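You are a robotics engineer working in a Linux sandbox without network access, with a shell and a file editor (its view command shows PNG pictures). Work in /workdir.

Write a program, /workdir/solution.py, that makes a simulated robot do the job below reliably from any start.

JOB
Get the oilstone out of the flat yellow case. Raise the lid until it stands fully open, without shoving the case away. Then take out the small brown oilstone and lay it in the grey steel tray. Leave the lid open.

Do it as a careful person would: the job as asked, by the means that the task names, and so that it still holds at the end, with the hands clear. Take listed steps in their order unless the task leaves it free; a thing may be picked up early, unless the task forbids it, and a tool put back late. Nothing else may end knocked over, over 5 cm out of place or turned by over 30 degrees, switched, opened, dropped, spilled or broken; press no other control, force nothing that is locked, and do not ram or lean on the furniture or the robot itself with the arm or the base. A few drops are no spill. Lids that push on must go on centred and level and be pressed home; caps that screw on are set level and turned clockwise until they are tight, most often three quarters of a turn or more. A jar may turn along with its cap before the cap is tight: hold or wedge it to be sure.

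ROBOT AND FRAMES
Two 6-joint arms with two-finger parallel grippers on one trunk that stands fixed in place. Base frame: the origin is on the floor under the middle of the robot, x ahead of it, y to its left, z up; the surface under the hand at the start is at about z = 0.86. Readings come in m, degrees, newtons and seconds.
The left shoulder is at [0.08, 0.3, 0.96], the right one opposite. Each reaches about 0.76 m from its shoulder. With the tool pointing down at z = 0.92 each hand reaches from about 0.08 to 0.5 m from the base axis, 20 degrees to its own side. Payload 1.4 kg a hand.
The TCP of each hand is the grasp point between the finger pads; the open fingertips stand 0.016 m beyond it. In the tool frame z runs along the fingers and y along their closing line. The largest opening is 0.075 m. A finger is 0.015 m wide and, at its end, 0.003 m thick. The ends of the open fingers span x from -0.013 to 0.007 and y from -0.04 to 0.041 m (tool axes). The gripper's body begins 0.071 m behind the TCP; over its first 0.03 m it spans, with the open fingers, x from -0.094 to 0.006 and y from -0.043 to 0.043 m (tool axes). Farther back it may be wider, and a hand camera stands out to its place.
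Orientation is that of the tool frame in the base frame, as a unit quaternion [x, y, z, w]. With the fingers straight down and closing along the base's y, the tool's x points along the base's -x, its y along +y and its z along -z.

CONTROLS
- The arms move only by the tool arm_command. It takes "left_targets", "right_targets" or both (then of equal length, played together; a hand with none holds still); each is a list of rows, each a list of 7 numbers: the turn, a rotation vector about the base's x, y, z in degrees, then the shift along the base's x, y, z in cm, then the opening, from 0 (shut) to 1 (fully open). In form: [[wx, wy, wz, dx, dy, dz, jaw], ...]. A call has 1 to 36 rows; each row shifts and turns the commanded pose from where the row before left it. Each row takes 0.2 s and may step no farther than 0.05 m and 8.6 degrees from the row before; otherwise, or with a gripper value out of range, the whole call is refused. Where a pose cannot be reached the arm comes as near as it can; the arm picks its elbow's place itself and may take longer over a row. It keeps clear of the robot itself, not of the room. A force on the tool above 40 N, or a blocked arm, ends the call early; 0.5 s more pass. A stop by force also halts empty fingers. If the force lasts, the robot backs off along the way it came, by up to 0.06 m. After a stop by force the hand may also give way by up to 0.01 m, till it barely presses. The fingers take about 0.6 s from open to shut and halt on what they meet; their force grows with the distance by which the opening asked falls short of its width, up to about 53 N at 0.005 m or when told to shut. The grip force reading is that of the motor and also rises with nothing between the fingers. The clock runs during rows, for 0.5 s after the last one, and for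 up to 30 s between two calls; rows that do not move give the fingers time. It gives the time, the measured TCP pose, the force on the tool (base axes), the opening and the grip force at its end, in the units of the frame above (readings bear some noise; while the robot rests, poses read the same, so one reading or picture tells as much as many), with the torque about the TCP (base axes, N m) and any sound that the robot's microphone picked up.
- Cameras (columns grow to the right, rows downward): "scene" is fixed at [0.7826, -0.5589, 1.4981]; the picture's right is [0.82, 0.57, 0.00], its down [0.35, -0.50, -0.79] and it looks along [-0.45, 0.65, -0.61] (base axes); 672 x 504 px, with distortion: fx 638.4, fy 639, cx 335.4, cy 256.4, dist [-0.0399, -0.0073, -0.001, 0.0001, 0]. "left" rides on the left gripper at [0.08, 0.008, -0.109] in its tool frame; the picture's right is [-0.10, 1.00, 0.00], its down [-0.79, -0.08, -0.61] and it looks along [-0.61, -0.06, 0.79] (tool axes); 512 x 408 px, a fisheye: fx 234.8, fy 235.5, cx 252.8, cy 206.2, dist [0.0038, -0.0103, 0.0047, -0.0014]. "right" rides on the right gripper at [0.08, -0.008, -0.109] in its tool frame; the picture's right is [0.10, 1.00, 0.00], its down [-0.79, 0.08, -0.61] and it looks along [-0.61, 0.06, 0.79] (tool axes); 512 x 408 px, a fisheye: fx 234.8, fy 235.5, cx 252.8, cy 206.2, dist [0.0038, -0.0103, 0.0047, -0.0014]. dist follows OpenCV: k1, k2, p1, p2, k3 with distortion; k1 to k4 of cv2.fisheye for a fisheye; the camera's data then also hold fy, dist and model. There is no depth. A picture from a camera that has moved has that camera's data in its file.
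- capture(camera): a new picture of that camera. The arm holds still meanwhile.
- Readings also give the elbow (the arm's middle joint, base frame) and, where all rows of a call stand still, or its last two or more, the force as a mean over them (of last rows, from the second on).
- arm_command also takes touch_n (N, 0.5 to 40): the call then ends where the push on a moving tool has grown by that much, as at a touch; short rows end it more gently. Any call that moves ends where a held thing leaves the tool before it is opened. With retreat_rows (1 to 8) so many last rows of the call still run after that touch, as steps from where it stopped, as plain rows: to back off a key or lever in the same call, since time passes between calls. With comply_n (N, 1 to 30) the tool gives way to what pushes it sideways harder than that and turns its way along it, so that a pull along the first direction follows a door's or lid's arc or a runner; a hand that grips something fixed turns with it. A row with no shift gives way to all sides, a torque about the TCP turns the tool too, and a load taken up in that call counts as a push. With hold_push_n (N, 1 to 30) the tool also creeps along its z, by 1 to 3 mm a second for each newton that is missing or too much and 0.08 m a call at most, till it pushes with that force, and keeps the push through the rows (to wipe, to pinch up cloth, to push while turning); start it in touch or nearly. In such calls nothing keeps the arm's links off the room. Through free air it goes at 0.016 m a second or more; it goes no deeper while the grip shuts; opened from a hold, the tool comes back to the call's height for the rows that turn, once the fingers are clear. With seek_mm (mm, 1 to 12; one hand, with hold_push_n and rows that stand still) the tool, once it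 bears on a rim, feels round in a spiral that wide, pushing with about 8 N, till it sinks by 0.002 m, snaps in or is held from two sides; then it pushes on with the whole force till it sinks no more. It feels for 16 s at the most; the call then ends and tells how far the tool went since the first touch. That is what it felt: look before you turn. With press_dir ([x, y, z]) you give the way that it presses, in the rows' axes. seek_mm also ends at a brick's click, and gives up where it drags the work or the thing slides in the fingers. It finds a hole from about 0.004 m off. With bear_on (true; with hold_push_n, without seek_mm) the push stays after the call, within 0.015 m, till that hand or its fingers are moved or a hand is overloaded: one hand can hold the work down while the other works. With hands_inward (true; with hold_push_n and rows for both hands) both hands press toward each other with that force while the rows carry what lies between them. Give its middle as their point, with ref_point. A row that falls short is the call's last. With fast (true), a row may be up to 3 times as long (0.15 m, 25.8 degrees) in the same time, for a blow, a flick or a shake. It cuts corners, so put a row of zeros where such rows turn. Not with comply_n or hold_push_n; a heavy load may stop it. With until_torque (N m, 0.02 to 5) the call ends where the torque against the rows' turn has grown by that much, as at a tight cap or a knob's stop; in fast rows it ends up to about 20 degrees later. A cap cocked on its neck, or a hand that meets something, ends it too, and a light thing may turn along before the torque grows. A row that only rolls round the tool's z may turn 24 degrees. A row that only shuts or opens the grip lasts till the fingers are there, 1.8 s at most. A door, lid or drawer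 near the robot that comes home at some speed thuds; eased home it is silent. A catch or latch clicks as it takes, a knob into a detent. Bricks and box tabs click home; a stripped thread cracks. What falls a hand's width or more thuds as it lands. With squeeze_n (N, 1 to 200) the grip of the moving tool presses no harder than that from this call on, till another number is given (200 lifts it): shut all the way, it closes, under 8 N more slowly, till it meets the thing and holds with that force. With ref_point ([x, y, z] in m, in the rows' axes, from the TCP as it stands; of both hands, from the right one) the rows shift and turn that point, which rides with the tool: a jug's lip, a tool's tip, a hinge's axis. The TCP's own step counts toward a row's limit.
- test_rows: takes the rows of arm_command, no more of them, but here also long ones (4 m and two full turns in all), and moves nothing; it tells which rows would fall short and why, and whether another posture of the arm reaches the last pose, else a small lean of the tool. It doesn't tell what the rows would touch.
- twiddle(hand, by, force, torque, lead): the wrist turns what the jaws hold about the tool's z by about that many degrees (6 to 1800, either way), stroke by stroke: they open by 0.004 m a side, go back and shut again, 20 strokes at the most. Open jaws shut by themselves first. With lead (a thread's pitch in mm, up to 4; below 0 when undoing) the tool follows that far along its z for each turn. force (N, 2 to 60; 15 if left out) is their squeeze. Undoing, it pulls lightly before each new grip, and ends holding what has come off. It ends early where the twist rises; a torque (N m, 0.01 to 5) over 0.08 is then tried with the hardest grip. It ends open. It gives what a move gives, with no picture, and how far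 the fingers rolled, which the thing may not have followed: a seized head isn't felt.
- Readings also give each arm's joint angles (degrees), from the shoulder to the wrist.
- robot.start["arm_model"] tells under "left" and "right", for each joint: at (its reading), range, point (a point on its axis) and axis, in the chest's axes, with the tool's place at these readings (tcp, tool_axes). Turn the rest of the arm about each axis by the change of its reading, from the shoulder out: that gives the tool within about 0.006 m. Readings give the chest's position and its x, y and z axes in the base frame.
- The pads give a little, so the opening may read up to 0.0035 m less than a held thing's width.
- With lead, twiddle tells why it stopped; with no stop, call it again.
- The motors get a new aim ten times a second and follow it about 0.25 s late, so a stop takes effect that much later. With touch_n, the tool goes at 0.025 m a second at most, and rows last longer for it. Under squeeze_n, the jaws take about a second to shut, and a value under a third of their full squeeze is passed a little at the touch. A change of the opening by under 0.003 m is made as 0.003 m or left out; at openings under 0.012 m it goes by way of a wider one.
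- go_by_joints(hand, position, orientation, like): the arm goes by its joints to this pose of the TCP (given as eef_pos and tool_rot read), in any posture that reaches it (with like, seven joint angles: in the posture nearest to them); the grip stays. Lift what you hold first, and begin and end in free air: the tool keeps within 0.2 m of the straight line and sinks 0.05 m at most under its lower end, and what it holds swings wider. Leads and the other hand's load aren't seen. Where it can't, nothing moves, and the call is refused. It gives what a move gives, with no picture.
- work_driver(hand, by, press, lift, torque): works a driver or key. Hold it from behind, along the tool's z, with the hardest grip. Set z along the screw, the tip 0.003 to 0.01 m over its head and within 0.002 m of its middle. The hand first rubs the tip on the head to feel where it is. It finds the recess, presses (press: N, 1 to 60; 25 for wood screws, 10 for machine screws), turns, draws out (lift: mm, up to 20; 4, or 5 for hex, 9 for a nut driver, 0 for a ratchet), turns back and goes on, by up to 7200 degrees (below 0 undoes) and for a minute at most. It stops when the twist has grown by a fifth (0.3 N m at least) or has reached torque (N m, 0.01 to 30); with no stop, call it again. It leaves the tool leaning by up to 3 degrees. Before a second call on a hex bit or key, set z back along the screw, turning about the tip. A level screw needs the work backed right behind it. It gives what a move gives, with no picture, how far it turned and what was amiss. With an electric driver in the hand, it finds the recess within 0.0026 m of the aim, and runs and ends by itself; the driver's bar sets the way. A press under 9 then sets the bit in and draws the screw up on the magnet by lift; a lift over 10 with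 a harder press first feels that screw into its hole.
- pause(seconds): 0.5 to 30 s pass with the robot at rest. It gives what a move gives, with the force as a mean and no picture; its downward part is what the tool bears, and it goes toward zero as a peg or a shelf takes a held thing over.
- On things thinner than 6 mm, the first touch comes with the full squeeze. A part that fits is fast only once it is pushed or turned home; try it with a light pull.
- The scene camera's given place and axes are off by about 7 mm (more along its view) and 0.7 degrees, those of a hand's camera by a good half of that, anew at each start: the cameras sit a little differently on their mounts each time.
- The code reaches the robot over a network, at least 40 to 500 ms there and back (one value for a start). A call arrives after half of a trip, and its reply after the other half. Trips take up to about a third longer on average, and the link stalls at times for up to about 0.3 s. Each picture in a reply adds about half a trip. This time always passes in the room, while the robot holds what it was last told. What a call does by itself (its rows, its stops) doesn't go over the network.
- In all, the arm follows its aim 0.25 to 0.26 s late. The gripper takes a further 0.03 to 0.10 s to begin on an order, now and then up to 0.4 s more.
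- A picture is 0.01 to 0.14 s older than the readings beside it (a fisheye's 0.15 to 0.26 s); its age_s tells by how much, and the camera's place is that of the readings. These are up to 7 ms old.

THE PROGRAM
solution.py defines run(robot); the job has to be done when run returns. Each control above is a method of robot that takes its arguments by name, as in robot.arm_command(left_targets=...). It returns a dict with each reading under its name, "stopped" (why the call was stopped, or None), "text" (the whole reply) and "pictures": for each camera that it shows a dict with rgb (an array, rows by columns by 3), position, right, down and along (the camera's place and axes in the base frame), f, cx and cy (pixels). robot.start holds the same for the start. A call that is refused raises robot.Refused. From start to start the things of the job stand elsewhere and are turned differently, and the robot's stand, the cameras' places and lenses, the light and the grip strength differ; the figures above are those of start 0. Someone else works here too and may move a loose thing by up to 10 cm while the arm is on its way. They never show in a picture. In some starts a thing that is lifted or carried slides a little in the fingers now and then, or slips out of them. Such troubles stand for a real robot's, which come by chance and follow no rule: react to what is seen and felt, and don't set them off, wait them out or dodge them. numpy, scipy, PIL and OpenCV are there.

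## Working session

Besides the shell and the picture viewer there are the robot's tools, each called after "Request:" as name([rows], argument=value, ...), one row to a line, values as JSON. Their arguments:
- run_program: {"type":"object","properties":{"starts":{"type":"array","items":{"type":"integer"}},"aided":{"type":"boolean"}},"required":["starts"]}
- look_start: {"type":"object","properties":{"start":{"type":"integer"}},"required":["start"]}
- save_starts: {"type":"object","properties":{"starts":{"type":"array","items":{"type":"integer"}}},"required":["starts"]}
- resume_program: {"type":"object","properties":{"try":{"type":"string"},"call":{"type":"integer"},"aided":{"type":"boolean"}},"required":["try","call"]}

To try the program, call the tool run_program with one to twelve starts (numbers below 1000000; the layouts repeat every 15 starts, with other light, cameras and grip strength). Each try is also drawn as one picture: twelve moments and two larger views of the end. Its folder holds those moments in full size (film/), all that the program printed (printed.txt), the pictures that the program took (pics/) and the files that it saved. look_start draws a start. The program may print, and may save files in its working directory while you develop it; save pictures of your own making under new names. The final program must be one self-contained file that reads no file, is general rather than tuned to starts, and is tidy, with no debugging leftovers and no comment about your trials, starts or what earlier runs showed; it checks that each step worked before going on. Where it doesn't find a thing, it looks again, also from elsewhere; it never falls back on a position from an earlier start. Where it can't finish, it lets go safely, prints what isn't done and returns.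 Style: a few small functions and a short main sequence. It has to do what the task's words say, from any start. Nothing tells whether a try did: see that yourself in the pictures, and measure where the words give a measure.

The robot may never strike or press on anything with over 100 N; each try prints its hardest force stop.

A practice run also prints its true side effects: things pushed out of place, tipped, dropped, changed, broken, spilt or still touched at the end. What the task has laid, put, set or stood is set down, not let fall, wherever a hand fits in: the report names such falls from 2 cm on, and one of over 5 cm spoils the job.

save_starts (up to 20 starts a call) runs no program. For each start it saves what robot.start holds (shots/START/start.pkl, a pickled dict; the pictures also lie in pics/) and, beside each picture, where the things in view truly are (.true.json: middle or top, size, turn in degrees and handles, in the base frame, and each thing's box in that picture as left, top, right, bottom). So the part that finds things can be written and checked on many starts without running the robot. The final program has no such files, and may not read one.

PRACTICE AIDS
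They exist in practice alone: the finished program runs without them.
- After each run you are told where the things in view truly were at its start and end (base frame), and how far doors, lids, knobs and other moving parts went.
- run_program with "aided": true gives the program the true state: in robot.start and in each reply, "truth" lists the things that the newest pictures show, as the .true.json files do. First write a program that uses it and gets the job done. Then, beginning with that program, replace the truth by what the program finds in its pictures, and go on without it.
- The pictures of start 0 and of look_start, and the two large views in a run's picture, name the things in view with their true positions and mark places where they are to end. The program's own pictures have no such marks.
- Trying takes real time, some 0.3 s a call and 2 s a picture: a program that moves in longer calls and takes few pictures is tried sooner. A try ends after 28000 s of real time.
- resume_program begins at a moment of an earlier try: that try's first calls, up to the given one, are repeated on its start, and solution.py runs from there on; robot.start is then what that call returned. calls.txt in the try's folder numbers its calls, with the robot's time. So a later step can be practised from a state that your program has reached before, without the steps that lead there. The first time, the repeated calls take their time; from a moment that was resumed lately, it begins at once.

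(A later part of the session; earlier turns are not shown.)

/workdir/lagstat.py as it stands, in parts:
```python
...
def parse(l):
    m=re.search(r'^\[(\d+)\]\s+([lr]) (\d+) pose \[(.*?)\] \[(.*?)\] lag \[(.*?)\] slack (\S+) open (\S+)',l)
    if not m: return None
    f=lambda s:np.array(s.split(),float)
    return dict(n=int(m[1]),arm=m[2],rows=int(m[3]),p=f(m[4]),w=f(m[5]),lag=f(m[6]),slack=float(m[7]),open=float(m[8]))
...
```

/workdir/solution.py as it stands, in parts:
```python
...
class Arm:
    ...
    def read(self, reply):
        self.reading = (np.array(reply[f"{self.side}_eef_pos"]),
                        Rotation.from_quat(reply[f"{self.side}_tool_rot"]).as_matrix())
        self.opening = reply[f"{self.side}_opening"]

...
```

View /workdir/runs/017_start108/film.png

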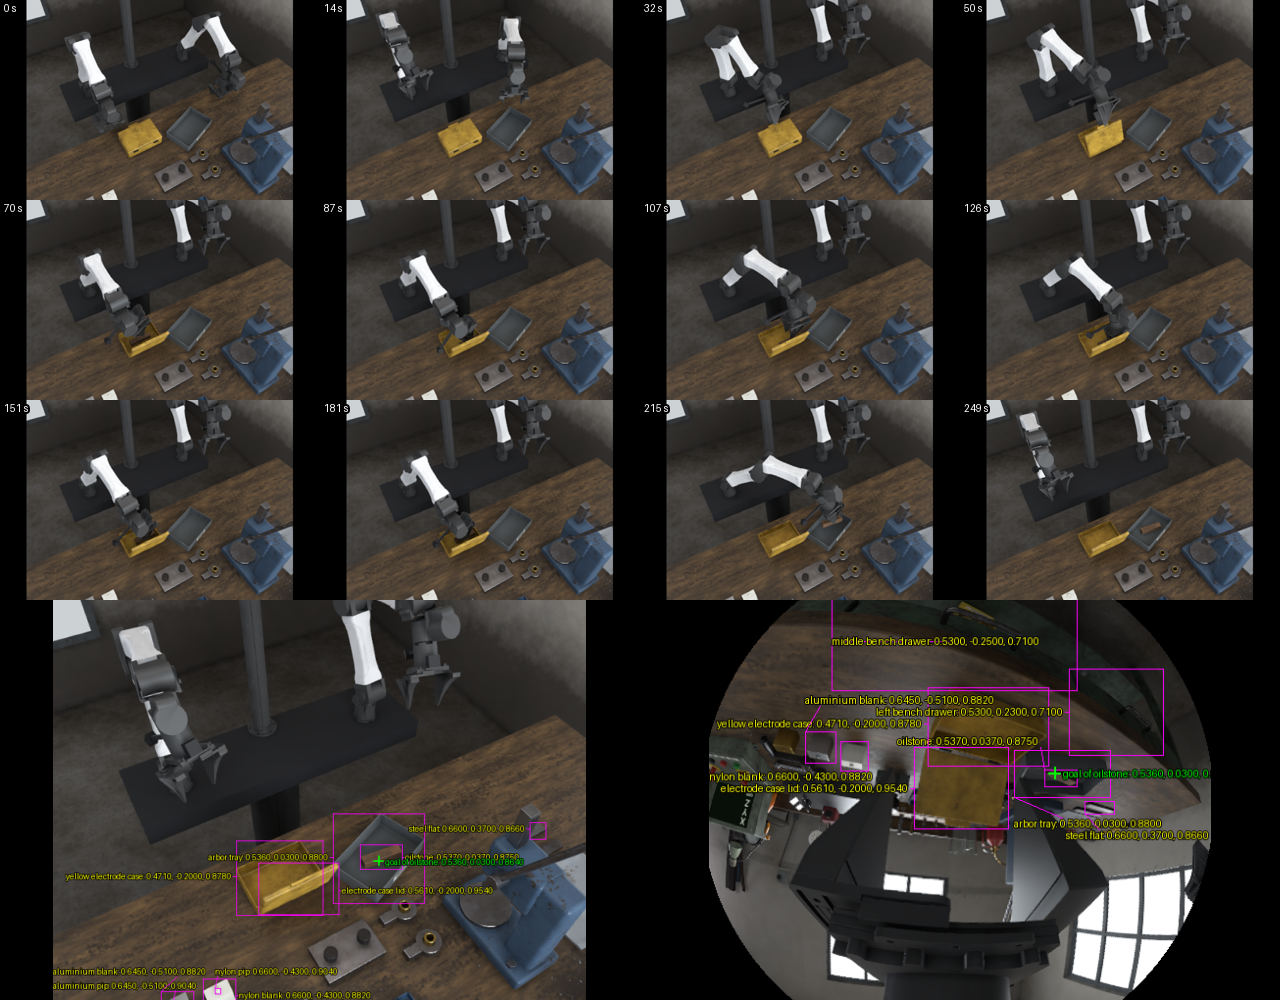

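Request:
run_program(starts=[115,116,117,118,119,3007,3011,3014,3004,3010,3013,3000])

```text
start 115: the program ran to its end; ended at 193 s after 103 calls; force stops 0; side effects: none; picture: runs/018_start115/film.png
truly, at the start (base frame, m): electrode case lid middle [0.519, -0.2, 0.904], turned to -0.0 degrees (shut 0.0, open 110.0); oilstone middle [0.52, -0.2, 0.875], turned -90.0 degrees; arbor tray top [0.574, 0.124, 0.864], turned 54.0 degrees; yellow electrode case middle [0.52, -0.2, 0.878], turned -90.0 degrees; arbor tray middle [0.574, 0.124, 0.88], turned 54.0 degrees; middle bench drawer middle [0.58, -0.25, 0.71], slid to 0.0 (shut 0.0, open 0.36); left bench drawer middle [0.58, 0.23, 0.71], slid to 0.0 (shut 0.0, open 0.36); bright burr middle [0.71, 0.291, 0.866], slid to -0.0 (shut 0.0, open 0.003); steel flat middle [0.71, 0.37, 0.866], turned -90.0 degrees; nylon blank middle [0.71, -0.43, 0.882], turned -90.0 degrees; aluminium blank middle [0.695, -0.51, 0.882], turned -90.0 degrees; aluminium pip middle [0.695, -0.51, 0.904], slid to -0.0 (shut 0.0, open 0.005); knurled nut middle [0.75, -0.2, 0.898], turned -90.0 degrees; steel flat middle [0.77, 0.37, 0.866], turned -90.0 degrees; fixture plate middle [0.75, -0.16, 0.882], turned -90.0 degrees; knurled nut middle [0.75, -0.12, 0.898], turned -90.0 degrees
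truly, at the end (base frame, m): electrode case lid middle [0.611, -0.2, 0.954], turned to 110.0 degrees (shut 0.0, open 110.0); oilstone middle [0.577, 0.124, 0.875], turned -142.0 degrees; arbor tray top [0.574, 0.124, 0.864], turned 54.0 degrees; yellow electrode case middle [0.52, -0.2, 0.878], turned -90.0 degrees; arbor tray middle [0.574, 0.124, 0.88], turned 54.0 degrees
truly, parts that move: electrode case lid turns from 0 (shut) to 110 (open) degrees: -0 at the start, -0 to 110 on the way, 110 at the end; middle bench drawer slides from 0 (shut) to 360 (open) mm: 0 at the start, 0 to 0 on the way, 0 at the end; left bench drawer slides from 0 (shut) to 360 (open) mm: 0 at the start, 0 to 0 on the way, 0 at the end; bright burr slides from 0 (shut) to 3 (open) mm: -0 at the start, -0 to -0 on the way, -0 at the end; aluminium pip slides from 0 (shut) to 5 (open) mm: -0 at the start, -0 to -0 on the way, -0 at the end; brass pip slides from 0 (shut) to 5 (open) mm: 0 at the start, 0 to 0 on the way, 0 at the end; front bush slides from 0 (shut) to 16 (open) mm: 0 at the start, 0 to 0 on the way, 0 at the end; press ram slides from 0 (shut) to 60 (open) mm: 0 at the start, 0 to 0 on the way, 0 at the end
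Done: the lid stands open and the oilstone lies in the tray.

start 116: the program ran to its end; ended at 185 s after 97 calls; force stops 0; side effects: none; picture: runs/018_start116/film.png
truly, at the start (base frame, m): electrode case lid middle [0.519, -0.25, 0.904], turned to -0.0 degrees (shut 0.0, open 110.0); oilstone middle [0.52, -0.25, 0.875], turned -90.0 degrees; arbor tray top [0.521, 0.162, 0.864], turned -107.0 degrees; yellow electrode case middle [0.52, -0.25, 0.878], turned -90.0 degrees; arbor tray middle [0.521, 0.162, 0.88], turned -107.0 degrees; middle bench drawer middle [0.58, -0.3, 0.71], slid to 0.0 (shut 0.0, open 0.36); left bench drawer middle [0.58, 0.18, 0.71], slid to 0.0 (shut 0.0, open 0.36); steel flat middle [0.71, 0.32, 0.866], turned -90.0 degrees; bright burr middle [0.71, 0.241, 0.866], slid to -0.0 (shut 0.0, open 0.003); knurled nut middle [0.75, -0.25, 0.898], turned -90.0 degrees; nylon blank middle [0.71, -0.48, 0.882], turned -90.0 degrees; fixture plate middle [0.75, -0.21, 0.882], turned -90.0 degrees; steel flat middle [0.77, 0.32, 0.866], turned -90.0 degrees; knurled nut middle [0.75, -0.17, 0.898], turned -90.0 degrees; dull burr middle [0.77, 0.241, 0.866], slid to 0.0 (shut 0.0, open 0.003); aluminium blank middle [0.695, -0.56, 0.882], turned -90.0 degrees
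truly, at the end (base frame, m): electrode case lid middle [0.611, -0.25, 0.954], turned to 110.0 degrees (shut 0.0, open 110.0); oilstone middle [0.519, 0.138, 0.875], turned 59.0 degrees; arbor tray top [0.521, 0.162, 0.864], turned -107.0 degrees; yellow electrode case middle [0.52, -0.25, 0.878], turned -90.0 degrees; arbor tray middle [0.521, 0.162, 0.88], turned -107.0 degrees
truly, parts that move: electrode case lid turns from 0 (shut) to 110 (open) degrees: -0 at the start, -0 to 110 on the way, 110 at the end; middle bench drawer slides from 0 (shut) to 360 (open) mm: 0 at the start, 0 to 0 on the way, 0 at the end; left bench drawer slides from 0 (shut) to 360 (open) mm: 0 at the start, 0 to 0 on the way, 0 at the end; bright burr slides from 0 (shut) to 3 (open) mm: -0 at the start, -0 to -0 on the way, -0 at the end; dull burr slides from 0 (shut) to 3 (open) mm: 0 at the start, 0 to 0 on the way, 0 at the end; aluminium pip slides from 0 (shut) to 5 (open) mm: -0 at the start, -0 to -0 on the way, -0 at the end; front bush slides from 0 (shut) to 16 (open) mm: 0 at the start, 0 to 0 on the way, 0 at the end; press ram slides from 0 (shut) to 60 (open) mm: 0 at the start, 0 to 0 on the way, 0 at the end
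Setback: the stone had to be drawn away from a wall first.
Done: the lid stands open and the oilstone lies in the tray.

start 117: the program ran to its end; ended at 131 s after 72 calls; force stops 0; side effects: none; picture: runs/018_start117/film.png
truly, at the start (base frame, m): electrode case lid middle [0.519, -0.2, 0.904], turned to -0.0 degrees (shut 0.0, open 110.0); oilstone middle [0.52, -0.2, 0.875], turned -90.0 degrees; arbor tray top [0.531, 0.03, 0.864], turned 69.0 degrees; yellow electrode case middle [0.52, -0.2, 0.878], turned -90.0 degrees; middle bench drawer middle [0.58, -0.25, 0.71], slid to 0.0 (shut 0.0, open 0.36); left bench drawer middle [0.58, 0.23, 0.71], slid to 0.0 (shut 0.0, open 0.36); arbor tray middle [0.531, 0.03, 0.88], turned 69.0 degrees; bright burr middle [0.71, 0.291, 0.866], slid to -0.0 (shut 0.0, open 0.003); steel flat middle [0.71, 0.37, 0.866], turned -90.0 degrees; nylon blank middle [0.71, -0.43, 0.882], turned -90.0 degrees; aluminium blank middle [0.695, -0.51, 0.882], turned -90.0 degrees; knurled nut middle [0.75, -0.2, 0.898], turned -90.0 degrees; dull burr middle [0.77, 0.291, 0.866], slid to 0.0 (shut 0.0, open 0.003); fixture plate middle [0.75, -0.16, 0.882], turned -90.0 degrees; steel flat middle [0.77, 0.37, 0.866], turned -90.0 degrees; knurled nut middle [0.75, -0.12, 0.898], turned -90.0 degrees
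truly, at the end (base frame, m): electrode case lid middle [0.611, -0.2, 0.954], turned to 110.0 degrees (shut 0.0, open 110.0); oilstone middle [0.525, 0.033, 0.875], turned -110.0 degrees; arbor tray top [0.531, 0.03, 0.864], turned 69.0 degrees; yellow electrode case middle [0.52, -0.2, 0.878], turned -90.0 degrees; arbor tray middle [0.531, 0.03, 0.88], turned 69.0 degrees
truly, parts that move: electrode case lid turns from 0 (shut) to 110 (open) degrees: -0 at the start, -0 to 110 on the way, 110 at the end; middle bench drawer slides from 0 (shut) to 360 (open) mm: 0 at the start, 0 to 0 on the way, 0 at the end; left bench drawer slides from 0 (shut) to 360 (open) mm: 0 at the start, 0 to 0 on the way, 0 at the end; bright burr slides from 0 (shut) to 3 (open) mm: -0 at the start, -0 to -0 on the way, -0 at the end; dull burr slides from 0 (shut) to 3 (open) mm: 0 at the start, 0 to 0 on the way, 0 at the end; brass pip slides from 0 (shut) to 5 (open) mm: 0 at the start, 0 to 0 on the way, 0 at the end; front bush slides from 0 (shut) to 16 (open) mm: 0 at the start, 0 to 0 on the way, 0 at the end; press ram slides from 0 (shut) to 60 (open) mm: 0 at the start, 0 to 0 on the way, 0 at the end
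Done: the lid stands open and the oilstone lies in the tray.

start 118: the program ran to its end; ended at 122 s after 72 calls; force stops 0; side effects: none; picture: runs/018_start118/film.png
truly, at the start (base frame, m): electrode case lid middle [0.469, -0.15, 0.904], turned to -0.0 degrees (shut 0.0, open 110.0); arbor tray top [0.512, 0.113, 0.864], turned -93.0 degrees; yellow electrode case middle [0.47, -0.15, 0.878], turned -90.0 degrees; arbor tray middle [0.512, 0.113, 0.88], turned -93.0 degrees; left bench drawer middle [0.53, 0.28, 0.71], slid to 0.0 (shut 0.0, open 0.36); middle bench drawer middle [0.53, -0.2, 0.71], slid to 0.0 (shut 0.0, open 0.36); bright burr middle [0.66, 0.341, 0.866], slid to -0.0 (shut 0.0, open 0.003); nylon blank middle [0.66, -0.38, 0.882], turned -90.0 degrees; steel flat middle [0.66, 0.42, 0.866], turned -90.0 degrees; aluminium blank middle [0.645, -0.46, 0.882], turned -90.0 degrees; aluminium pip middle [0.645, -0.46, 0.904], slid to -0.0 (shut 0.0, open 0.005); dull burr middle [0.72, 0.341, 0.866], slid to 0.0 (shut 0.0, open 0.003); knurled nut middle [0.7, -0.15, 0.898], turned -90.0 degrees; steel flat middle [0.72, 0.42, 0.866], turned -90.0 degrees; brass blank middle [0.64, -0.55, 0.882], turned -90.0 degrees; brass pip middle [0.64, -0.55, 0.904], slid to 0.0 (shut 0.0, open 0.005)
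truly, at the end (base frame, m): electrode case lid middle [0.561, -0.15, 0.954], turned to 110.0 degrees (shut 0.0, open 110.0); oilstone middle [0.515, 0.116, 0.875], turned -108.0 degrees; arbor tray top [0.512, 0.113, 0.864], turned -93.0 degrees; yellow electrode case middle [0.47, -0.15, 0.878], turned -90.0 degrees; arbor tray middle [0.512, 0.113, 0.88], turned -93.0 degrees; nylon blank middle [0.66, -0.38, 0.882], turned -90.0 degrees; bright burr middle [0.66, 0.341, 0.866], slid to -0.0 (shut 0.0, open 0.003); aluminium blank middle [0.645, -0.46, 0.882], turned -90.0 degrees; steel flat middle [0.66, 0.42, 0.866], turned -90.0 degrees; left bench drawer middle [0.53, 0.28, 0.71], slid to 0.0 (shut 0.0, open 0.36); middle bench drawer middle [0.53, -0.2, 0.71], slid to 0.0 (shut 0.0, open 0.36)
truly, parts that move: electrode case lid turns from 0 (shut) to 110 (open) degrees: -0 at the start, -0 to 110 on the way, 110 at the end; left bench drawer slides from 0 (shut) to 360 (open) mm: 0 at the start, 0 to 0 on the way, 0 at the end; middle bench drawer slides from 0 (shut) to 360 (open) mm: 0 at the start, 0 to 0 on the way, 0 at the end; bright burr slides from 0 (shut) to 3 (open) mm: -0 at the start, -0 to -0 on the way, -0 at the end; aluminium pip slides from 0 (shut) to 5 (open) mm: -0 at the start, -0 to -0 on the way, -0 at the end; dull burr slides from 0 (shut) to 3 (open) mm: 0 at the start, 0 to 0 on the way, 0 at the end; brass pip slides from 0 (shut) to 5 (open) mm: 0 at the start, 0 to 0 on the way, 0 at the end; front bush slides from 0 (shut) to 16 (open) mm: 0 at the start, 0 to 0 on the way, 0 at the end
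Done: the lid stands open and the oilstone lies in the tray.

start 119: the program ran to its end; ended at 255 s after 137 calls; force stops 0; side effects: none; picture: runs/018_start119/film.png
truly, at the start (base frame, m): electrode case lid middle [0.519, -0.25, 0.904], turned to -0.0 degrees (shut 0.0, open 110.0); oilstone middle [0.52, -0.25, 0.875], turned -90.0 degrees; arbor tray top [0.523, 0.118, 0.864], turned -8.0 degrees; arbor tray middle [0.523, 0.118, 0.88], turned -8.0 degrees; left bench drawer middle [0.58, 0.18, 0.71], slid to 0.0 (shut 0.0, open 0.36); steel flat middle [0.71, 0.32, 0.866], turned -90.0 degrees; steel flat middle [0.77, 0.32, 0.866], turned -90.0 degrees; right bench drawer middle [0.58, -0.78, 0.71], slid to 0.0 (shut 0.0, open 0.36); yellow electrode case middle [0.52, -0.25, 0.878], turned -90.0 degrees; brass blank middle [0.69, -0.65, 0.882], turned -90.0 degrees; brass pip middle [0.69, -0.65, 0.904], slid to 0.0 (shut 0.0, open 0.005); aluminium blank middle [0.695, -0.56, 0.882], turned -90.0 degrees
truly, at the end (base frame, m): electrode case lid middle [0.611, -0.25, 0.954], turned to 110.0 degrees (shut 0.0, open 110.0); oilstone middle [0.527, 0.112, 0.875], turned -9.0 degrees; arbor tray top [0.523, 0.118, 0.864], turned -8.0 degrees; yellow electrode case middle [0.52, -0.25, 0.878], turned -90.0 degrees; arbor tray middle [0.523, 0.118, 0.88], turned -8.0 degrees
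truly, parts that move: electrode case lid turns from 0 (shut) to 110 (open) degrees: -0 at the start, -0 to 110 on the way, 110 at the end; left bench drawer slides from 0 (shut) to 360 (open) mm: 0 at the start, 0 to 0 on the way, 0 at the end; right bench drawer slides from 0 (shut) to 360 (open) mm: 0 at the start, 0 to 0 on the way, 0 at the end; brass pip slides from 0 (shut) to 5 (open) mm: 0 at the start, 0 to 0 on the way, 0 at the end; front bush slides from 0 (shut) to 16 (open) mm: 0 at the start, 0 to 0 on the way, 0 at the end; press ram slides from 0 (shut) to 60 (open) mm: 0 at the start, 0 to 0 on the way, 0 at the end; rear bush slides from 0 (shut) to 16 (open) mm: 0 at the start, 0 to 0 on the way, 0 at the end; middle bench drawer slides from 0 (shut) to 360 (open) mm: 0 at the start, 0 to 0 on the way, 0 at the end
Setback: the stone is not between the fingers.
Setback: the stone is not between the fingers.
Done: the lid stands open and the oilstone lies in the tray.

start 3007: the program ran to its end; ended at 213 s after 106 calls; force stops 0; side effects: none; picture: runs/018_start3007/film.png
truly, at the start (base frame, m): electrode case lid middle [0.569, -0.2, 0.904], turned to -0.0 degrees (shut 0.0, open 110.0); oilstone middle [0.57, -0.2, 0.875], turned -90.0 degrees; arbor tray top [0.63, 0.16, 0.864], turned -144.0 degrees; yellow electrode case middle [0.57, -0.2, 0.878], turned -90.0 degrees; arbor tray middle [0.63, 0.16, 0.88], turned -144.0 degrees; middle bench drawer middle [0.63, -0.25, 0.71], slid to 0.0 (shut 0.0, open 0.36); left bench drawer middle [0.63, 0.23, 0.71], slid to 0.0 (shut 0.0, open 0.36); steel flat middle [0.76, 0.37, 0.866], turned -90.0 degrees; nylon blank middle [0.76, -0.43, 0.882], turned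 -90.0 degrees; aluminium blank middle [0.745, -0.51, 0.882], turned -90.0 degrees; knurled nut middle [0.8, -0.2, 0.898], turned -90.0 degrees; fixture plate middle [0.8, -0.16, 0.882], turned -90.0 degrees; steel flat middle [0.82, 0.37, 0.866], turned -90.0 degrees; knurled nut middle [0.8, -0.12, 0.898], turned -90.0 degrees
truly, at the end (base frame, m): electrode case lid middle [0.661, -0.2, 0.954], turned to 110.0 degrees (shut 0.0, open 110.0); oilstone middle [0.635, 0.16, 0.875], turned -160.0 degrees; arbor tray top [0.63, 0.16, 0.864], turned -144.0 degrees; yellow electrode case middle [0.57, -0.2, 0.878], turned -90.0 degrees; arbor tray middle [0.63, 0.16, 0.88], turned -144.0 degrees
truly, parts that move: electrode case lid turns from 0 (shut) to 110 (open) degrees: -0 at the start, -0 to 110 on the way, 110 at the end; middle bench drawer slides from 0 (shut) to 360 (open) mm: 0 at the start, 0 to 0 on the way, 0 at the end; left bench drawer slides from 0 (shut) to 360 (open) mm: 0 at the start, 0 to 0 on the way, 0 at the end; front bush slides from 0 (shut) to 16 (open) mm: 0 at the start, 0 to 0 on the way, 0 at the end; press ram slides from 0 (shut) to 60 (open) mm: 0 at the start, 0 to 0 on the way, 0 at the end; rear bush slides from 0 (shut) to 16 (open) mm: 0 at the start, 0 to 0 on the way, 0 at the end; press lever turns from 0 (shut) to 150 (open) degrees: 0 at the start, 0 to 0 on the way, 0 at the end; bright burr slides from 0 (shut) to 3 (open) mm: -0 at the start, -0 to -0 on the way, -0 at the end
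Done: the lid stands open and the oilstone lies in the tray.

start 3011: the program ran to its end; ended at 195 s after 103 calls; force stops 0; side effects: none; picture: runs/018_start3011/film.png
truly, at the start (base frame, m): electrode case lid middle [0.519, -0.25, 0.904], turned to -0.0 degrees (shut 0.0, open 110.0); oilstone middle [0.52, -0.25, 0.875], turned -90.0 degrees; arbor tray top [0.521, 0.162, 0.864], turned -107.0 degrees; yellow electrode case middle [0.52, -0.25, 0.878], turned -90.0 degrees; arbor tray middle [0.521, 0.162, 0.88], turned -107.0 degrees; middle bench drawer middle [0.58, -0.3, 0.71], slid to 0.0 (shut 0.0, open 0.36); left bench drawer middle [0.58, 0.18, 0.71], slid to 0.0 (shut 0.0, open 0.36); steel flat middle [0.71, 0.32, 0.866], turned -90.0 degrees; bright burr middle [0.71, 0.241, 0.866], slid to -0.0 (shut 0.0, open 0.003); knurled nut middle [0.75, -0.25, 0.898], turned -90.0 degrees; nylon blank middle [0.71, -0.48, 0.882], turned -90.0 degrees; fixture plate middle [0.75, -0.21, 0.882], turned -90.0 degrees; steel flat middle [0.77, 0.32, 0.866], turned -90.0 degrees; knurled nut middle [0.75, -0.17, 0.898], turned -90.0 degrees; dull burr middle [0.77, 0.241, 0.866], slid to 0.0 (shut 0.0, open 0.003); aluminium blank middle [0.695, -0.56, 0.882], turned -90.0 degrees
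truly, at the end (base frame, m): electrode case lid middle [0.612, -0.25, 0.954], turned to 110.0 degrees (shut 0.0, open 110.0); oilstone middle [0.521, 0.168, 0.875], turned 73.0 degrees; arbor tray top [0.521, 0.162, 0.864], turned -107.0 degrees; yellow electrode case middle [0.521, -0.25, 0.878], turned -90.0 degrees; arbor tray middle [0.521, 0.162, 0.88], turned -107.0 degrees
truly, parts that move: electrode case lid turns from 0 (shut) to 110 (open) degrees: -0 at the start, -0 to 110 on the way, 110 at the end; middle bench drawer slides from 0 (shut) to 360 (open) mm: 0 at the start, 0 to 0 on the way, 0 at the end; left bench drawer slides from 0 (shut) to 360 (open) mm: 0 at the start, 0 to 0 on the way, 0 at the end; bright burr slides from 0 (shut) to 3 (open) mm: -0 at the start, -0 to -0 on the way, -0 at the end; dull burr slides from 0 (shut) to 3 (open) mm: 0 at the start, 0 to 0 on the way, 0 at the end; aluminium pip slides from 0 (shut) to 5 (open) mm: -0 at the start, -0 to -0 on the way, -0 at the end; front bush slides from 0 (shut) to 16 (open) mm: 0 at the start, 0 to 0 on the way, 0 at the end; press ram slides from 0 (shut) to 60 (open) mm: 0 at the start, 0 to 0 on the way, 0 at the end
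Done: the lid stands open and the oilstone lies in the tray.

start 3014: the program ran to its end; ended at 132 s after 74 calls; force stops 0; side effects: none; picture: runs/018_start3014/film.png
truly, at the start (base frame, m): electrode case lid middle [0.519, -0.25, 0.904], turned to -0.0 degrees (shut 0.0, open 110.0); oilstone middle [0.52, -0.25, 0.875], turned -90.0 degrees; arbor tray top [0.523, 0.118, 0.864], turned -8.0 degrees; arbor tray middle [0.523, 0.118, 0.88], turned -8.0 degrees; left bench drawer middle [0.58, 0.18, 0.71], slid to 0.0 (shut 0.0, open 0.36); steel flat middle [0.71, 0.32, 0.866], turned -90.0 degrees; steel flat middle [0.77, 0.32, 0.866], turned -90.0 degrees; right bench drawer middle [0.58, -0.78, 0.71], slid to 0.0 (shut 0.0, open 0.36); yellow electrode case middle [0.52, -0.25, 0.878], turned -90.0 degrees; brass blank middle [0.69, -0.65, 0.882], turned -90.0 degrees; brass pip middle [0.69, -0.65, 0.904], slid to 0.0 (shut 0.0, open 0.005); aluminium blank middle [0.695, -0.56, 0.882], turned -90.0 degrees; aluminium pip middle [0.695, -0.56, 0.904], slid to -0.0 (shut 0.0, open 0.005)
truly, at the end (base frame, m): electrode case lid middle [0.611, -0.25, 0.954], turned to 110.0 degrees (shut 0.0, open 110.0); oilstone middle [0.501, 0.127, 0.875], turned -157.0 degrees; arbor tray top [0.523, 0.118, 0.864], turned -8.0 degrees; yellow electrode case middle [0.52, -0.25, 0.878], turned -90.0 degrees; arbor tray middle [0.523, 0.118, 0.88], turned -8.0 degrees
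truly, parts that move: electrode case lid turns from 0 (shut) to 110 (open) degrees: -0 at the start, -0 to 110 on the way, 110 at the end; left bench drawer slides from 0 (shut) to 360 (open) mm: 0 at the start, 0 to 0 on the way, 0 at the end; right bench drawer slides from 0 (shut) to 360 (open) mm: 0 at the start, 0 to 0 on the way, 0 at the end; brass pip slides from 0 (shut) to 5 (open) mm: 0 at the start, 0 to 0 on the way, 0 at the end; aluminium pip slides from 0 (shut) to 5 (open) mm: -0 at the start, -0 to -0 on the way, -0 at the end; front bush slides from 0 (shut) to 16 (open) mm: 0 at the start, 0 to 0 on the way, 0 at the end; press ram slides from 0 (shut) to 60 (open) mm: 0 at the start, 0 to 0 on the way, 0 at the end; rear bush slides from 0 (shut) to 16 (open) mm: 0 at the start, 0 to 0 on the way, 0 at the end
Done: the lid stands open and the oilstone lies in the tray.

start 3004: the program ran to its end; ended at 184 s after 99 calls; force stops 0; side effects: none; picture: runs/018_start3004/film.png
truly, at the start (base frame, m): electrode case lid middle [0.519, -0.15, 0.904], turned to -0.0 degrees (shut 0.0, open 110.0); oilstone middle [0.52, -0.15, 0.875], turned -90.0 degrees; arbor tray top [0.481, 0.214, 0.864], turned -18.0 degrees; yellow electrode case middle [0.52, -0.15, 0.878], turned -90.0 degrees; arbor tray middle [0.481, 0.214, 0.88], turned -18.0 degrees; middle bench drawer middle [0.58, -0.2, 0.71], slid to 0.0 (shut 0.0, open 0.36); nylon blank middle [0.71, -0.38, 0.882], turned -90.0 degrees; left bench drawer middle [0.58, 0.28, 0.71], slid to 0.0 (shut 0.0, open 0.36); aluminium blank middle [0.695, -0.46, 0.882], turned -90.0 degrees; knurled nut middle [0.75, -0.15, 0.898], turned -90.0 degrees; brass blank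 middle [0.69, -0.55, 0.882], turned -90.0 degrees; brass pip middle [0.69, -0.55, 0.904], slid to 0.0 (shut 0.0, open 0.005); fixture plate middle [0.75, -0.11, 0.882], turned -90.0 degrees; bright burr middle [0.71, 0.341, 0.866], slid to -0.0 (shut 0.0, open 0.003); knurled nut middle [0.75, -0.07, 0.898], turned -90.0 degrees; steel flat middle [0.71, 0.42, 0.866], turned -90.0 degrees
truly, at the end (base frame, m): electrode case lid middle [0.611, -0.15, 0.954], turned to 110.0 degrees (shut 0.0, open 110.0); oilstone middle [0.481, 0.214, 0.875], turned 161.0 degrees; arbor tray top [0.481, 0.214, 0.864], turned -18.0 degrees; arbor tray middle [0.481, 0.214, 0.88], turned -18.0 degrees; yellow electrode case middle [0.52, -0.15, 0.878], turned -90.0 degrees
truly, parts that move: electrode case lid turns from 0 (shut) to 110 (open) degrees: -0 at the start, -0 to 110 on the way, 110 at the end; middle bench drawer slides from 0 (shut) to 360 (open) mm: 0 at the start, 0 to 0 on the way, 0 at the end; left bench drawer slides from 0 (shut) to 360 (open) mm: 0 at the start, 0 to 0 on the way, 0 at the end; brass pip slides from 0 (shut) to 5 (open) mm: 0 at the start, 0 to 0 on the way, 0 at the end; bright burr slides from 0 (shut) to 3 (open) mm: -0 at the start, -0 to -0 on the way, -0 at the end; dull burr slides from 0 (shut) to 3 (open) mm: 0 at the start, 0 to 0 on the way, 0 at the end; front bush slides from 0 (shut) to 16 (open) mm: 0 at the start, 0 to 0 on the way, 0 at the end; press ram slides from 0 (shut) to 60 (open) mm: 0 at the start, 0 to 0 on the way, 0 at the end
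Done: the lid stands open and the oilstone lies in the tray.

start 3010: the program ran to its end; ended at 210 s after 105 calls; force stops 0; side effects: none; picture: runs/018_start3010/film.png
truly, at the start (base frame, m): electrode case lid middle [0.519, -0.2, 0.904], turned to -0.0 degrees (shut 0.0, open 110.0); oilstone middle [0.52, -0.2, 0.875], turned -90.0 degrees; arbor tray top [0.574, 0.124, 0.864], turned 54.0 degrees; yellow electrode case middle [0.52, -0.2, 0.878], turned -90.0 degrees; arbor tray middle [0.574, 0.124, 0.88], turned 54.0 degrees; middle bench drawer middle [0.58, -0.25, 0.71], slid to 0.0 (shut 0.0, open 0.36); left bench drawer middle [0.58, 0.23, 0.71], slid to 0.0 (shut 0.0, open 0.36); bright burr middle [0.71, 0.291, 0.866], slid to -0.0 (shut 0.0, open 0.003); steel flat middle [0.71, 0.37, 0.866], turned -90.0 degrees; nylon blank middle [0.71, -0.43, 0.882], turned -90.0 degrees; nylon pip middle [0.71, -0.43, 0.904], slid to -0.0 (shut 0.0, open 0.005); aluminium blank middle [0.695, -0.51, 0.882], turned -90.0 degrees; aluminium pip middle [0.695, -0.51, 0.904], slid to -0.0 (shut 0.0, open 0.005); knurled nut middle [0.75, -0.2, 0.898], turned -90.0 degrees; dull burr middle [0.77, 0.291, 0.866], slid to 0.0 (shut 0.0, open 0.003); fixture plate middle [0.75, -0.16, 0.882], turned -90.0 degrees
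truly, at the end (base frame, m): electrode case lid middle [0.611, -0.2, 0.954], turned to 110.0 degrees (shut 0.0, open 110.0); oilstone middle [0.581, 0.128, 0.875], turned -141.0 degrees; arbor tray top [0.574, 0.124, 0.864], turned 54.0 degrees; yellow electrode case middle [0.52, -0.2, 0.878], turned -90.0 degrees; arbor tray middle [0.574, 0.124, 0.88], turned 54.0 degrees
truly, parts that move: electrode case lid turns from 0 (shut) to 110 (open) degrees: -0 at the start, -0 to 110 on the way, 110 at the end; middle bench drawer slides from 0 (shut) to 360 (open) mm: 0 at the start, 0 to 0 on the way, 0 at the end; left bench drawer slides from 0 (shut) to 360 (open) mm: 0 at the start, 0 to 0 on the way, 0 at the end; bright burr slides from 0 (shut) to 3 (open) mm: -0 at the start, -0 to -0 on the way, -0 at the end; nylon pip slides from 0 (shut) to 5 (open) mm: -0 at the start, -0 to -0 on the way, -0 at the end; aluminium pip slides from 0 (shut) to 5 (open) mm: -0 at the start, -0 to -0 on the way, -0 at the end; dull burr slides from 0 (shut) to 3 (open) mm: 0 at the start, 0 to 0 on the way, 0 at the end; brass pip slides from 0 (shut) to 5 (open) mm: 0 at the start, 0 to 0 on the way, 0 at the end
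Done: the lid stands open and the oilstone lies in the tray.

start 3013: the program ran to its end; ended at 116 s after 70 calls; force stops 0; side effects: none; picture: runs/018_start3013/film.png
truly, at the start (base frame, m): electrode case lid middle [0.469, -0.15, 0.904], turned to -0.0 degrees (shut 0.0, open 110.0); oilstone middle [0.47, -0.15, 0.875], turned -90.0 degrees; arbor tray top [0.512, 0.113, 0.864], turned -93.0 degrees; yellow electrode case middle [0.47, -0.15, 0.878], turned -90.0 degrees; arbor tray middle [0.512, 0.113, 0.88], turned -93.0 degrees; left bench drawer middle [0.53, 0.28, 0.71], slid to 0.0 (shut 0.0, open 0.36); middle bench drawer middle [0.53, -0.2, 0.71], slid to 0.0 (shut 0.0, open 0.36); bright burr middle [0.66, 0.341, 0.866], slid to -0.0 (shut 0.0, open 0.003); nylon blank middle [0.66, -0.38, 0.882], turned -90.0 degrees; steel flat middle [0.66, 0.42, 0.866], turned -90.0 degrees; aluminium blank middle [0.645, -0.46, 0.882], turned -90.0 degrees; aluminium pip middle [0.645, -0.46, 0.904], slid to -0.0 (shut 0.0, open 0.005); dull burr middle [0.72, 0.341, 0.866], slid to 0.0 (shut 0.0, open 0.003); knurled nut middle [0.7, -0.15, 0.898], turned -90.0 degrees; steel flat middle [0.72, 0.42, 0.866], turned -90.0 degrees; brass blank middle [0.64, -0.55, 0.882], turned -90.0 degrees
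truly, at the end (base frame, m): electrode case lid middle [0.561, -0.15, 0.954], turned to 110.0 degrees (shut 0.0, open 110.0); oilstone middle [0.51, 0.11, 0.875], turned -108.0 degrees; arbor tray top [0.512, 0.113, 0.864], turned -93.0 degrees; yellow electrode case middle [0.47, -0.15, 0.878], turned -90.0 degrees; arbor tray middle [0.512, 0.113, 0.88], turned -93.0 degrees; nylon blank middle [0.66, -0.38, 0.882], turned -90.0 degrees; bright burr middle [0.66, 0.341, 0.866], slid to -0.0 (shut 0.0, open 0.003); aluminium blank middle [0.645, -0.46, 0.882], turned -90.0 degrees; steel flat middle [0.66, 0.42, 0.866], turned -90.0 degrees; left bench drawer middle [0.53, 0.28, 0.71], slid to 0.0 (shut 0.0, open 0.36); middle bench drawer middle [0.53, -0.2, 0.71], slid to 0.0 (shut 0.0, open 0.36)
truly, parts that move: electrode case lid turns from 0 (shut) to 110 (open) degrees: -0 at the start, -0 to 110 on the way, 110 at the end; left bench drawer slides from 0 (shut) to 360 (open) mm: 0 at the start, 0 to 0 on the way, 0 at the end; middle bench drawer slides from 0 (shut) to 360 (open) mm: 0 at the start, 0 to 0 on the way, 0 at the end; bright burr slides from 0 (shut) to 3 (open) mm: -0 at the start, -0 to -0 on the way, -0 at the end; aluminium pip slides from 0 (shut) to 5 (open) mm: -0 at the start, -0 to -0 on the way, -0 at the end; dull burr slides from 0 (shut) to 3 (open) mm: 0 at the start, 0 to 0 on the way, 0 at the end; brass pip slides from 0 (shut) to 5 (open) mm: 0 at the start, 0 to 0 on the way, 0 at the end; front bush slides from 0 (shut) to 16 (open) mm: 0 at the start, 0 to 0 on the way, 0 at the end
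Done: the lid stands open and the oilstone lies in the tray.

start 3000: the program ran to its end; ended at 130 s after 74 calls; force stops 0; side effects: none; picture: runs/018_start3000/film.png
truly, at the start (base frame, m): electrode case lid middle [0.519, -0.15, 0.904], turned to -0.0 degrees (shut 0.0, open 110.0); oilstone middle [0.52, -0.15, 0.875], turned -90.0 degrees; arbor tray top [0.526, 0.172, 0.864], turned -171.0 degrees; arbor tray middle [0.526, 0.172, 0.88], turned -171.0 degrees; yellow electrode case middle [0.52, -0.15, 0.878], turned -90.0 degrees; left bench drawer middle [0.58, 0.28, 0.71], slid to 0.0 (shut 0.0, open 0.36); middle bench drawer middle [0.58, -0.2, 0.71], slid to 0.0 (shut 0.0, open 0.36); nylon blank middle [0.71, -0.38, 0.882], turned -90.0 degrees; nylon pip middle [0.71, -0.38, 0.904], slid to -0.0 (shut 0.0, open 0.005); steel flat middle [0.71, 0.42, 0.866], turned -90.0 degrees; aluminium blank middle [0.695, -0.46, 0.882], turned -90.0 degrees; aluminium pip middle [0.695, -0.46, 0.904], slid to -0.0 (shut 0.0, open 0.005); dull burr middle [0.77, 0.341, 0.866], slid to 0.0 (shut 0.0, open 0.003); knurled nut middle [0.75, -0.15, 0.898], turned -90.0 degrees; brass blank middle [0.69, -0.55, 0.882], turned -90.0 degrees; brass pip middle [0.69, -0.55, 0.904], slid to 0.0 (shut 0.0, open 0.005)
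truly, at the end (base frame, m): electrode case lid middle [0.611, -0.15, 0.954], turned to 110.0 degrees (shut 0.0, open 110.0); oilstone middle [0.509, 0.164, 0.875], turned -156.0 degrees; arbor tray top [0.526, 0.172, 0.864], turned -171.0 degrees; arbor tray middle [0.526, 0.172, 0.88], turned -171.0 degrees; yellow electrode case middle [0.52, -0.15, 0.878], turned -90.0 degrees
truly, parts that move: electrode case lid turns from 0 (shut) to 110 (open) degrees: -0 at the start, -0 to 110 on the way, 110 at the end; left bench drawer slides from 0 (shut) to 360 (open) mm: 0 at the start, 0 to 0 on the way, 0 at the end; middle bench drawer slides from 0 (shut) to 360 (open) mm: 0 at the start, 0 to 0 on the way, 0 at the end; nylon pip slides from 0 (shut) to 5 (open) mm: -0 at the start, -0 to -0 on the way, -0 at the end; aluminium pip slides from 0 (shut) to 5 (open) mm: -0 at the start, -0 to -0 on the way, -0 at the end; dull burr slides from 0 (shut) to 3 (open) mm: 0 at the start, 0 to 0 on the way, 0 at the end; brass pip slides from 0 (shut) to 5 (open) mm: 0 at the start, 0 to 0 on the way, 0 at the end; front bush slides from 0 (shut) to 16 (open) mm: 0 at the start, 0 to 0 on the way, 0 at the end
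Done: the lid stands open and the oilstone lies in the tray.
```

```bash
cd /workdir && ls -la solution.py && wc -l solution.py && python3 -c "import ast;ast.parse(open('solution.py').read());print('parses')" && grep -nE "truth|open\(|pickle|imwrite|\.save\(" solution.py; ls -dt */ | head; find . -name printed.txt -newer solution.py | sort | wc -l
```

```text
-rw-r--r-- 1 agent agent 43799 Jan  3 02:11 solution.py
947 solution.py
parses
runs/
src/
src_bak13/
src_bak1/
shots/
pics/
start0/
22
```

```bash
cd /workdir && for f in $(find . -name printed.txt -newer solution.py | sort); do echo "== $f"; cat "$f" | cut -c1-200 | head -20; done; d=$(dirname $(find . -name printed.txt -newer solution.py | sort | head -1)); ls $d; grep -n -B12 -A4 "not between the fingers" solution.py
```

```text
== ./runs/017_start105/printed.txt
Setback: the stone had to be drawn away from a wall first.
Done: the lid stands open and the oilstone lies in the tray.
== ./runs/017_start106/printed.txt
Setback: the stone is not between the fingers.
Done: the lid stands open and the oilstone lies in the tray.
== ./runs/017_start107/printed.txt
Done: the lid stands open and the oilstone lies in the tray.
== ./runs/017_start108/printed.txt
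Setback: the stone had to be drawn away from a wall first.
Setback: the stone had to be drawn away from a wall first.
Setback: the stone is not between the fingers.
Setback: the stone is not between the fingers.
Done: the lid stands open and the oilstone lies in the tray.
== ./runs/017_start109/printed.txt
Done: the lid stands open and the oilstone lies in the tray.
== ./runs/017_start110/printed.txt
Setback: the stone had to be drawn away from a wall first.
Done: the lid stands open and the oilstone lies in the tray.
== ./runs/017_start111/printed.txt
Done: the lid stands open and the oilstone lies in the tray.
== ./runs/017_start112/printed.txt
Setback: the stone is not between the fingers.
Done: the lid stands open and the oilstone lies in the tray.
== ./runs/017_start113/printed.txt
Done: the lid stands open and the oilstone lies in the tray.
== ./runs/017_start114/printed.txt
Done: the lid stands open and the oilstone lies in the tray.
== ./runs/018_start115/printed.txt
Done: the lid stands open and the oilstone lies in the tray.
== ./runs/018_start116/printed.txt
Setback: the stone had to be drawn away from a wall first.
Done: the lid stands open and the oilstone lies in the tray.
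== ./runs/018_start117/printed.txt
Done: the lid stands open and the oilstone lies in the tray.
== ./runs/018_start118/printed.txt
Done: the lid stands open and the oilstone lies in the tray.
== ./runs/018_start119/printed.txt
Setback: the stone is not between the fingers.
Setback: the stone is not between the fingers.
Done: the lid stands open and the oilstone lies in the tray.
== ./runs/018_start3000/printed.txt
Done: the lid stands open and the oilstone lies in the tray.
== ./runs/018_start3004/printed.txt
Done: the lid stands open and the oilstone lies in the tray.
== ./runs/018_start3007/printed.txt
Done: the lid stands open and the oilstone lies in the tray.
== ./runs/018_start3010/printed.txt
Done: the lid stands open and the oilstone lies in the tray.
== ./runs/018_start3011/printed.txt
Done: the lid stands open and the oilstone lies in the tray.
== ./runs/018_start3013/printed.txt
Done: the lid stands open and the oilstone lies in the tray.
== ./runs/018_start3014/printed.txt
Done: the lid stands open and the oilstone lies in the tray.
calls.txt
film
film.png
pics
printed.txt
solution.py
525-        for first in range(0, len(rows), 36):
526-            self.send(rows[first:first + 36])
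527-
528-    def send(self, rows):
529-        targets = [[*map(float, row), float(self.jaw / JAW)] for row in rows]
530-        reply = self.robot.arm_command(**{f"{self.side}_targets": targets})
531-        self.read(reply)
532-        short = reply["stopped"] or "out of reach" in reply["text"]
533-        if short:
534-            self.order = self.reading
535-        if self.load and not 0.015 < self.opening < 0.035:
536-            self.load = []
537:            raise Setback("the stone is not between the fingers")
538-        if short:
539-            raise Setback(f"the {self.side} arm fell short ({reply['stopped'] or 'out of reach'})")
540-
541-    def nudge(self, shift, pace=0.006):
```

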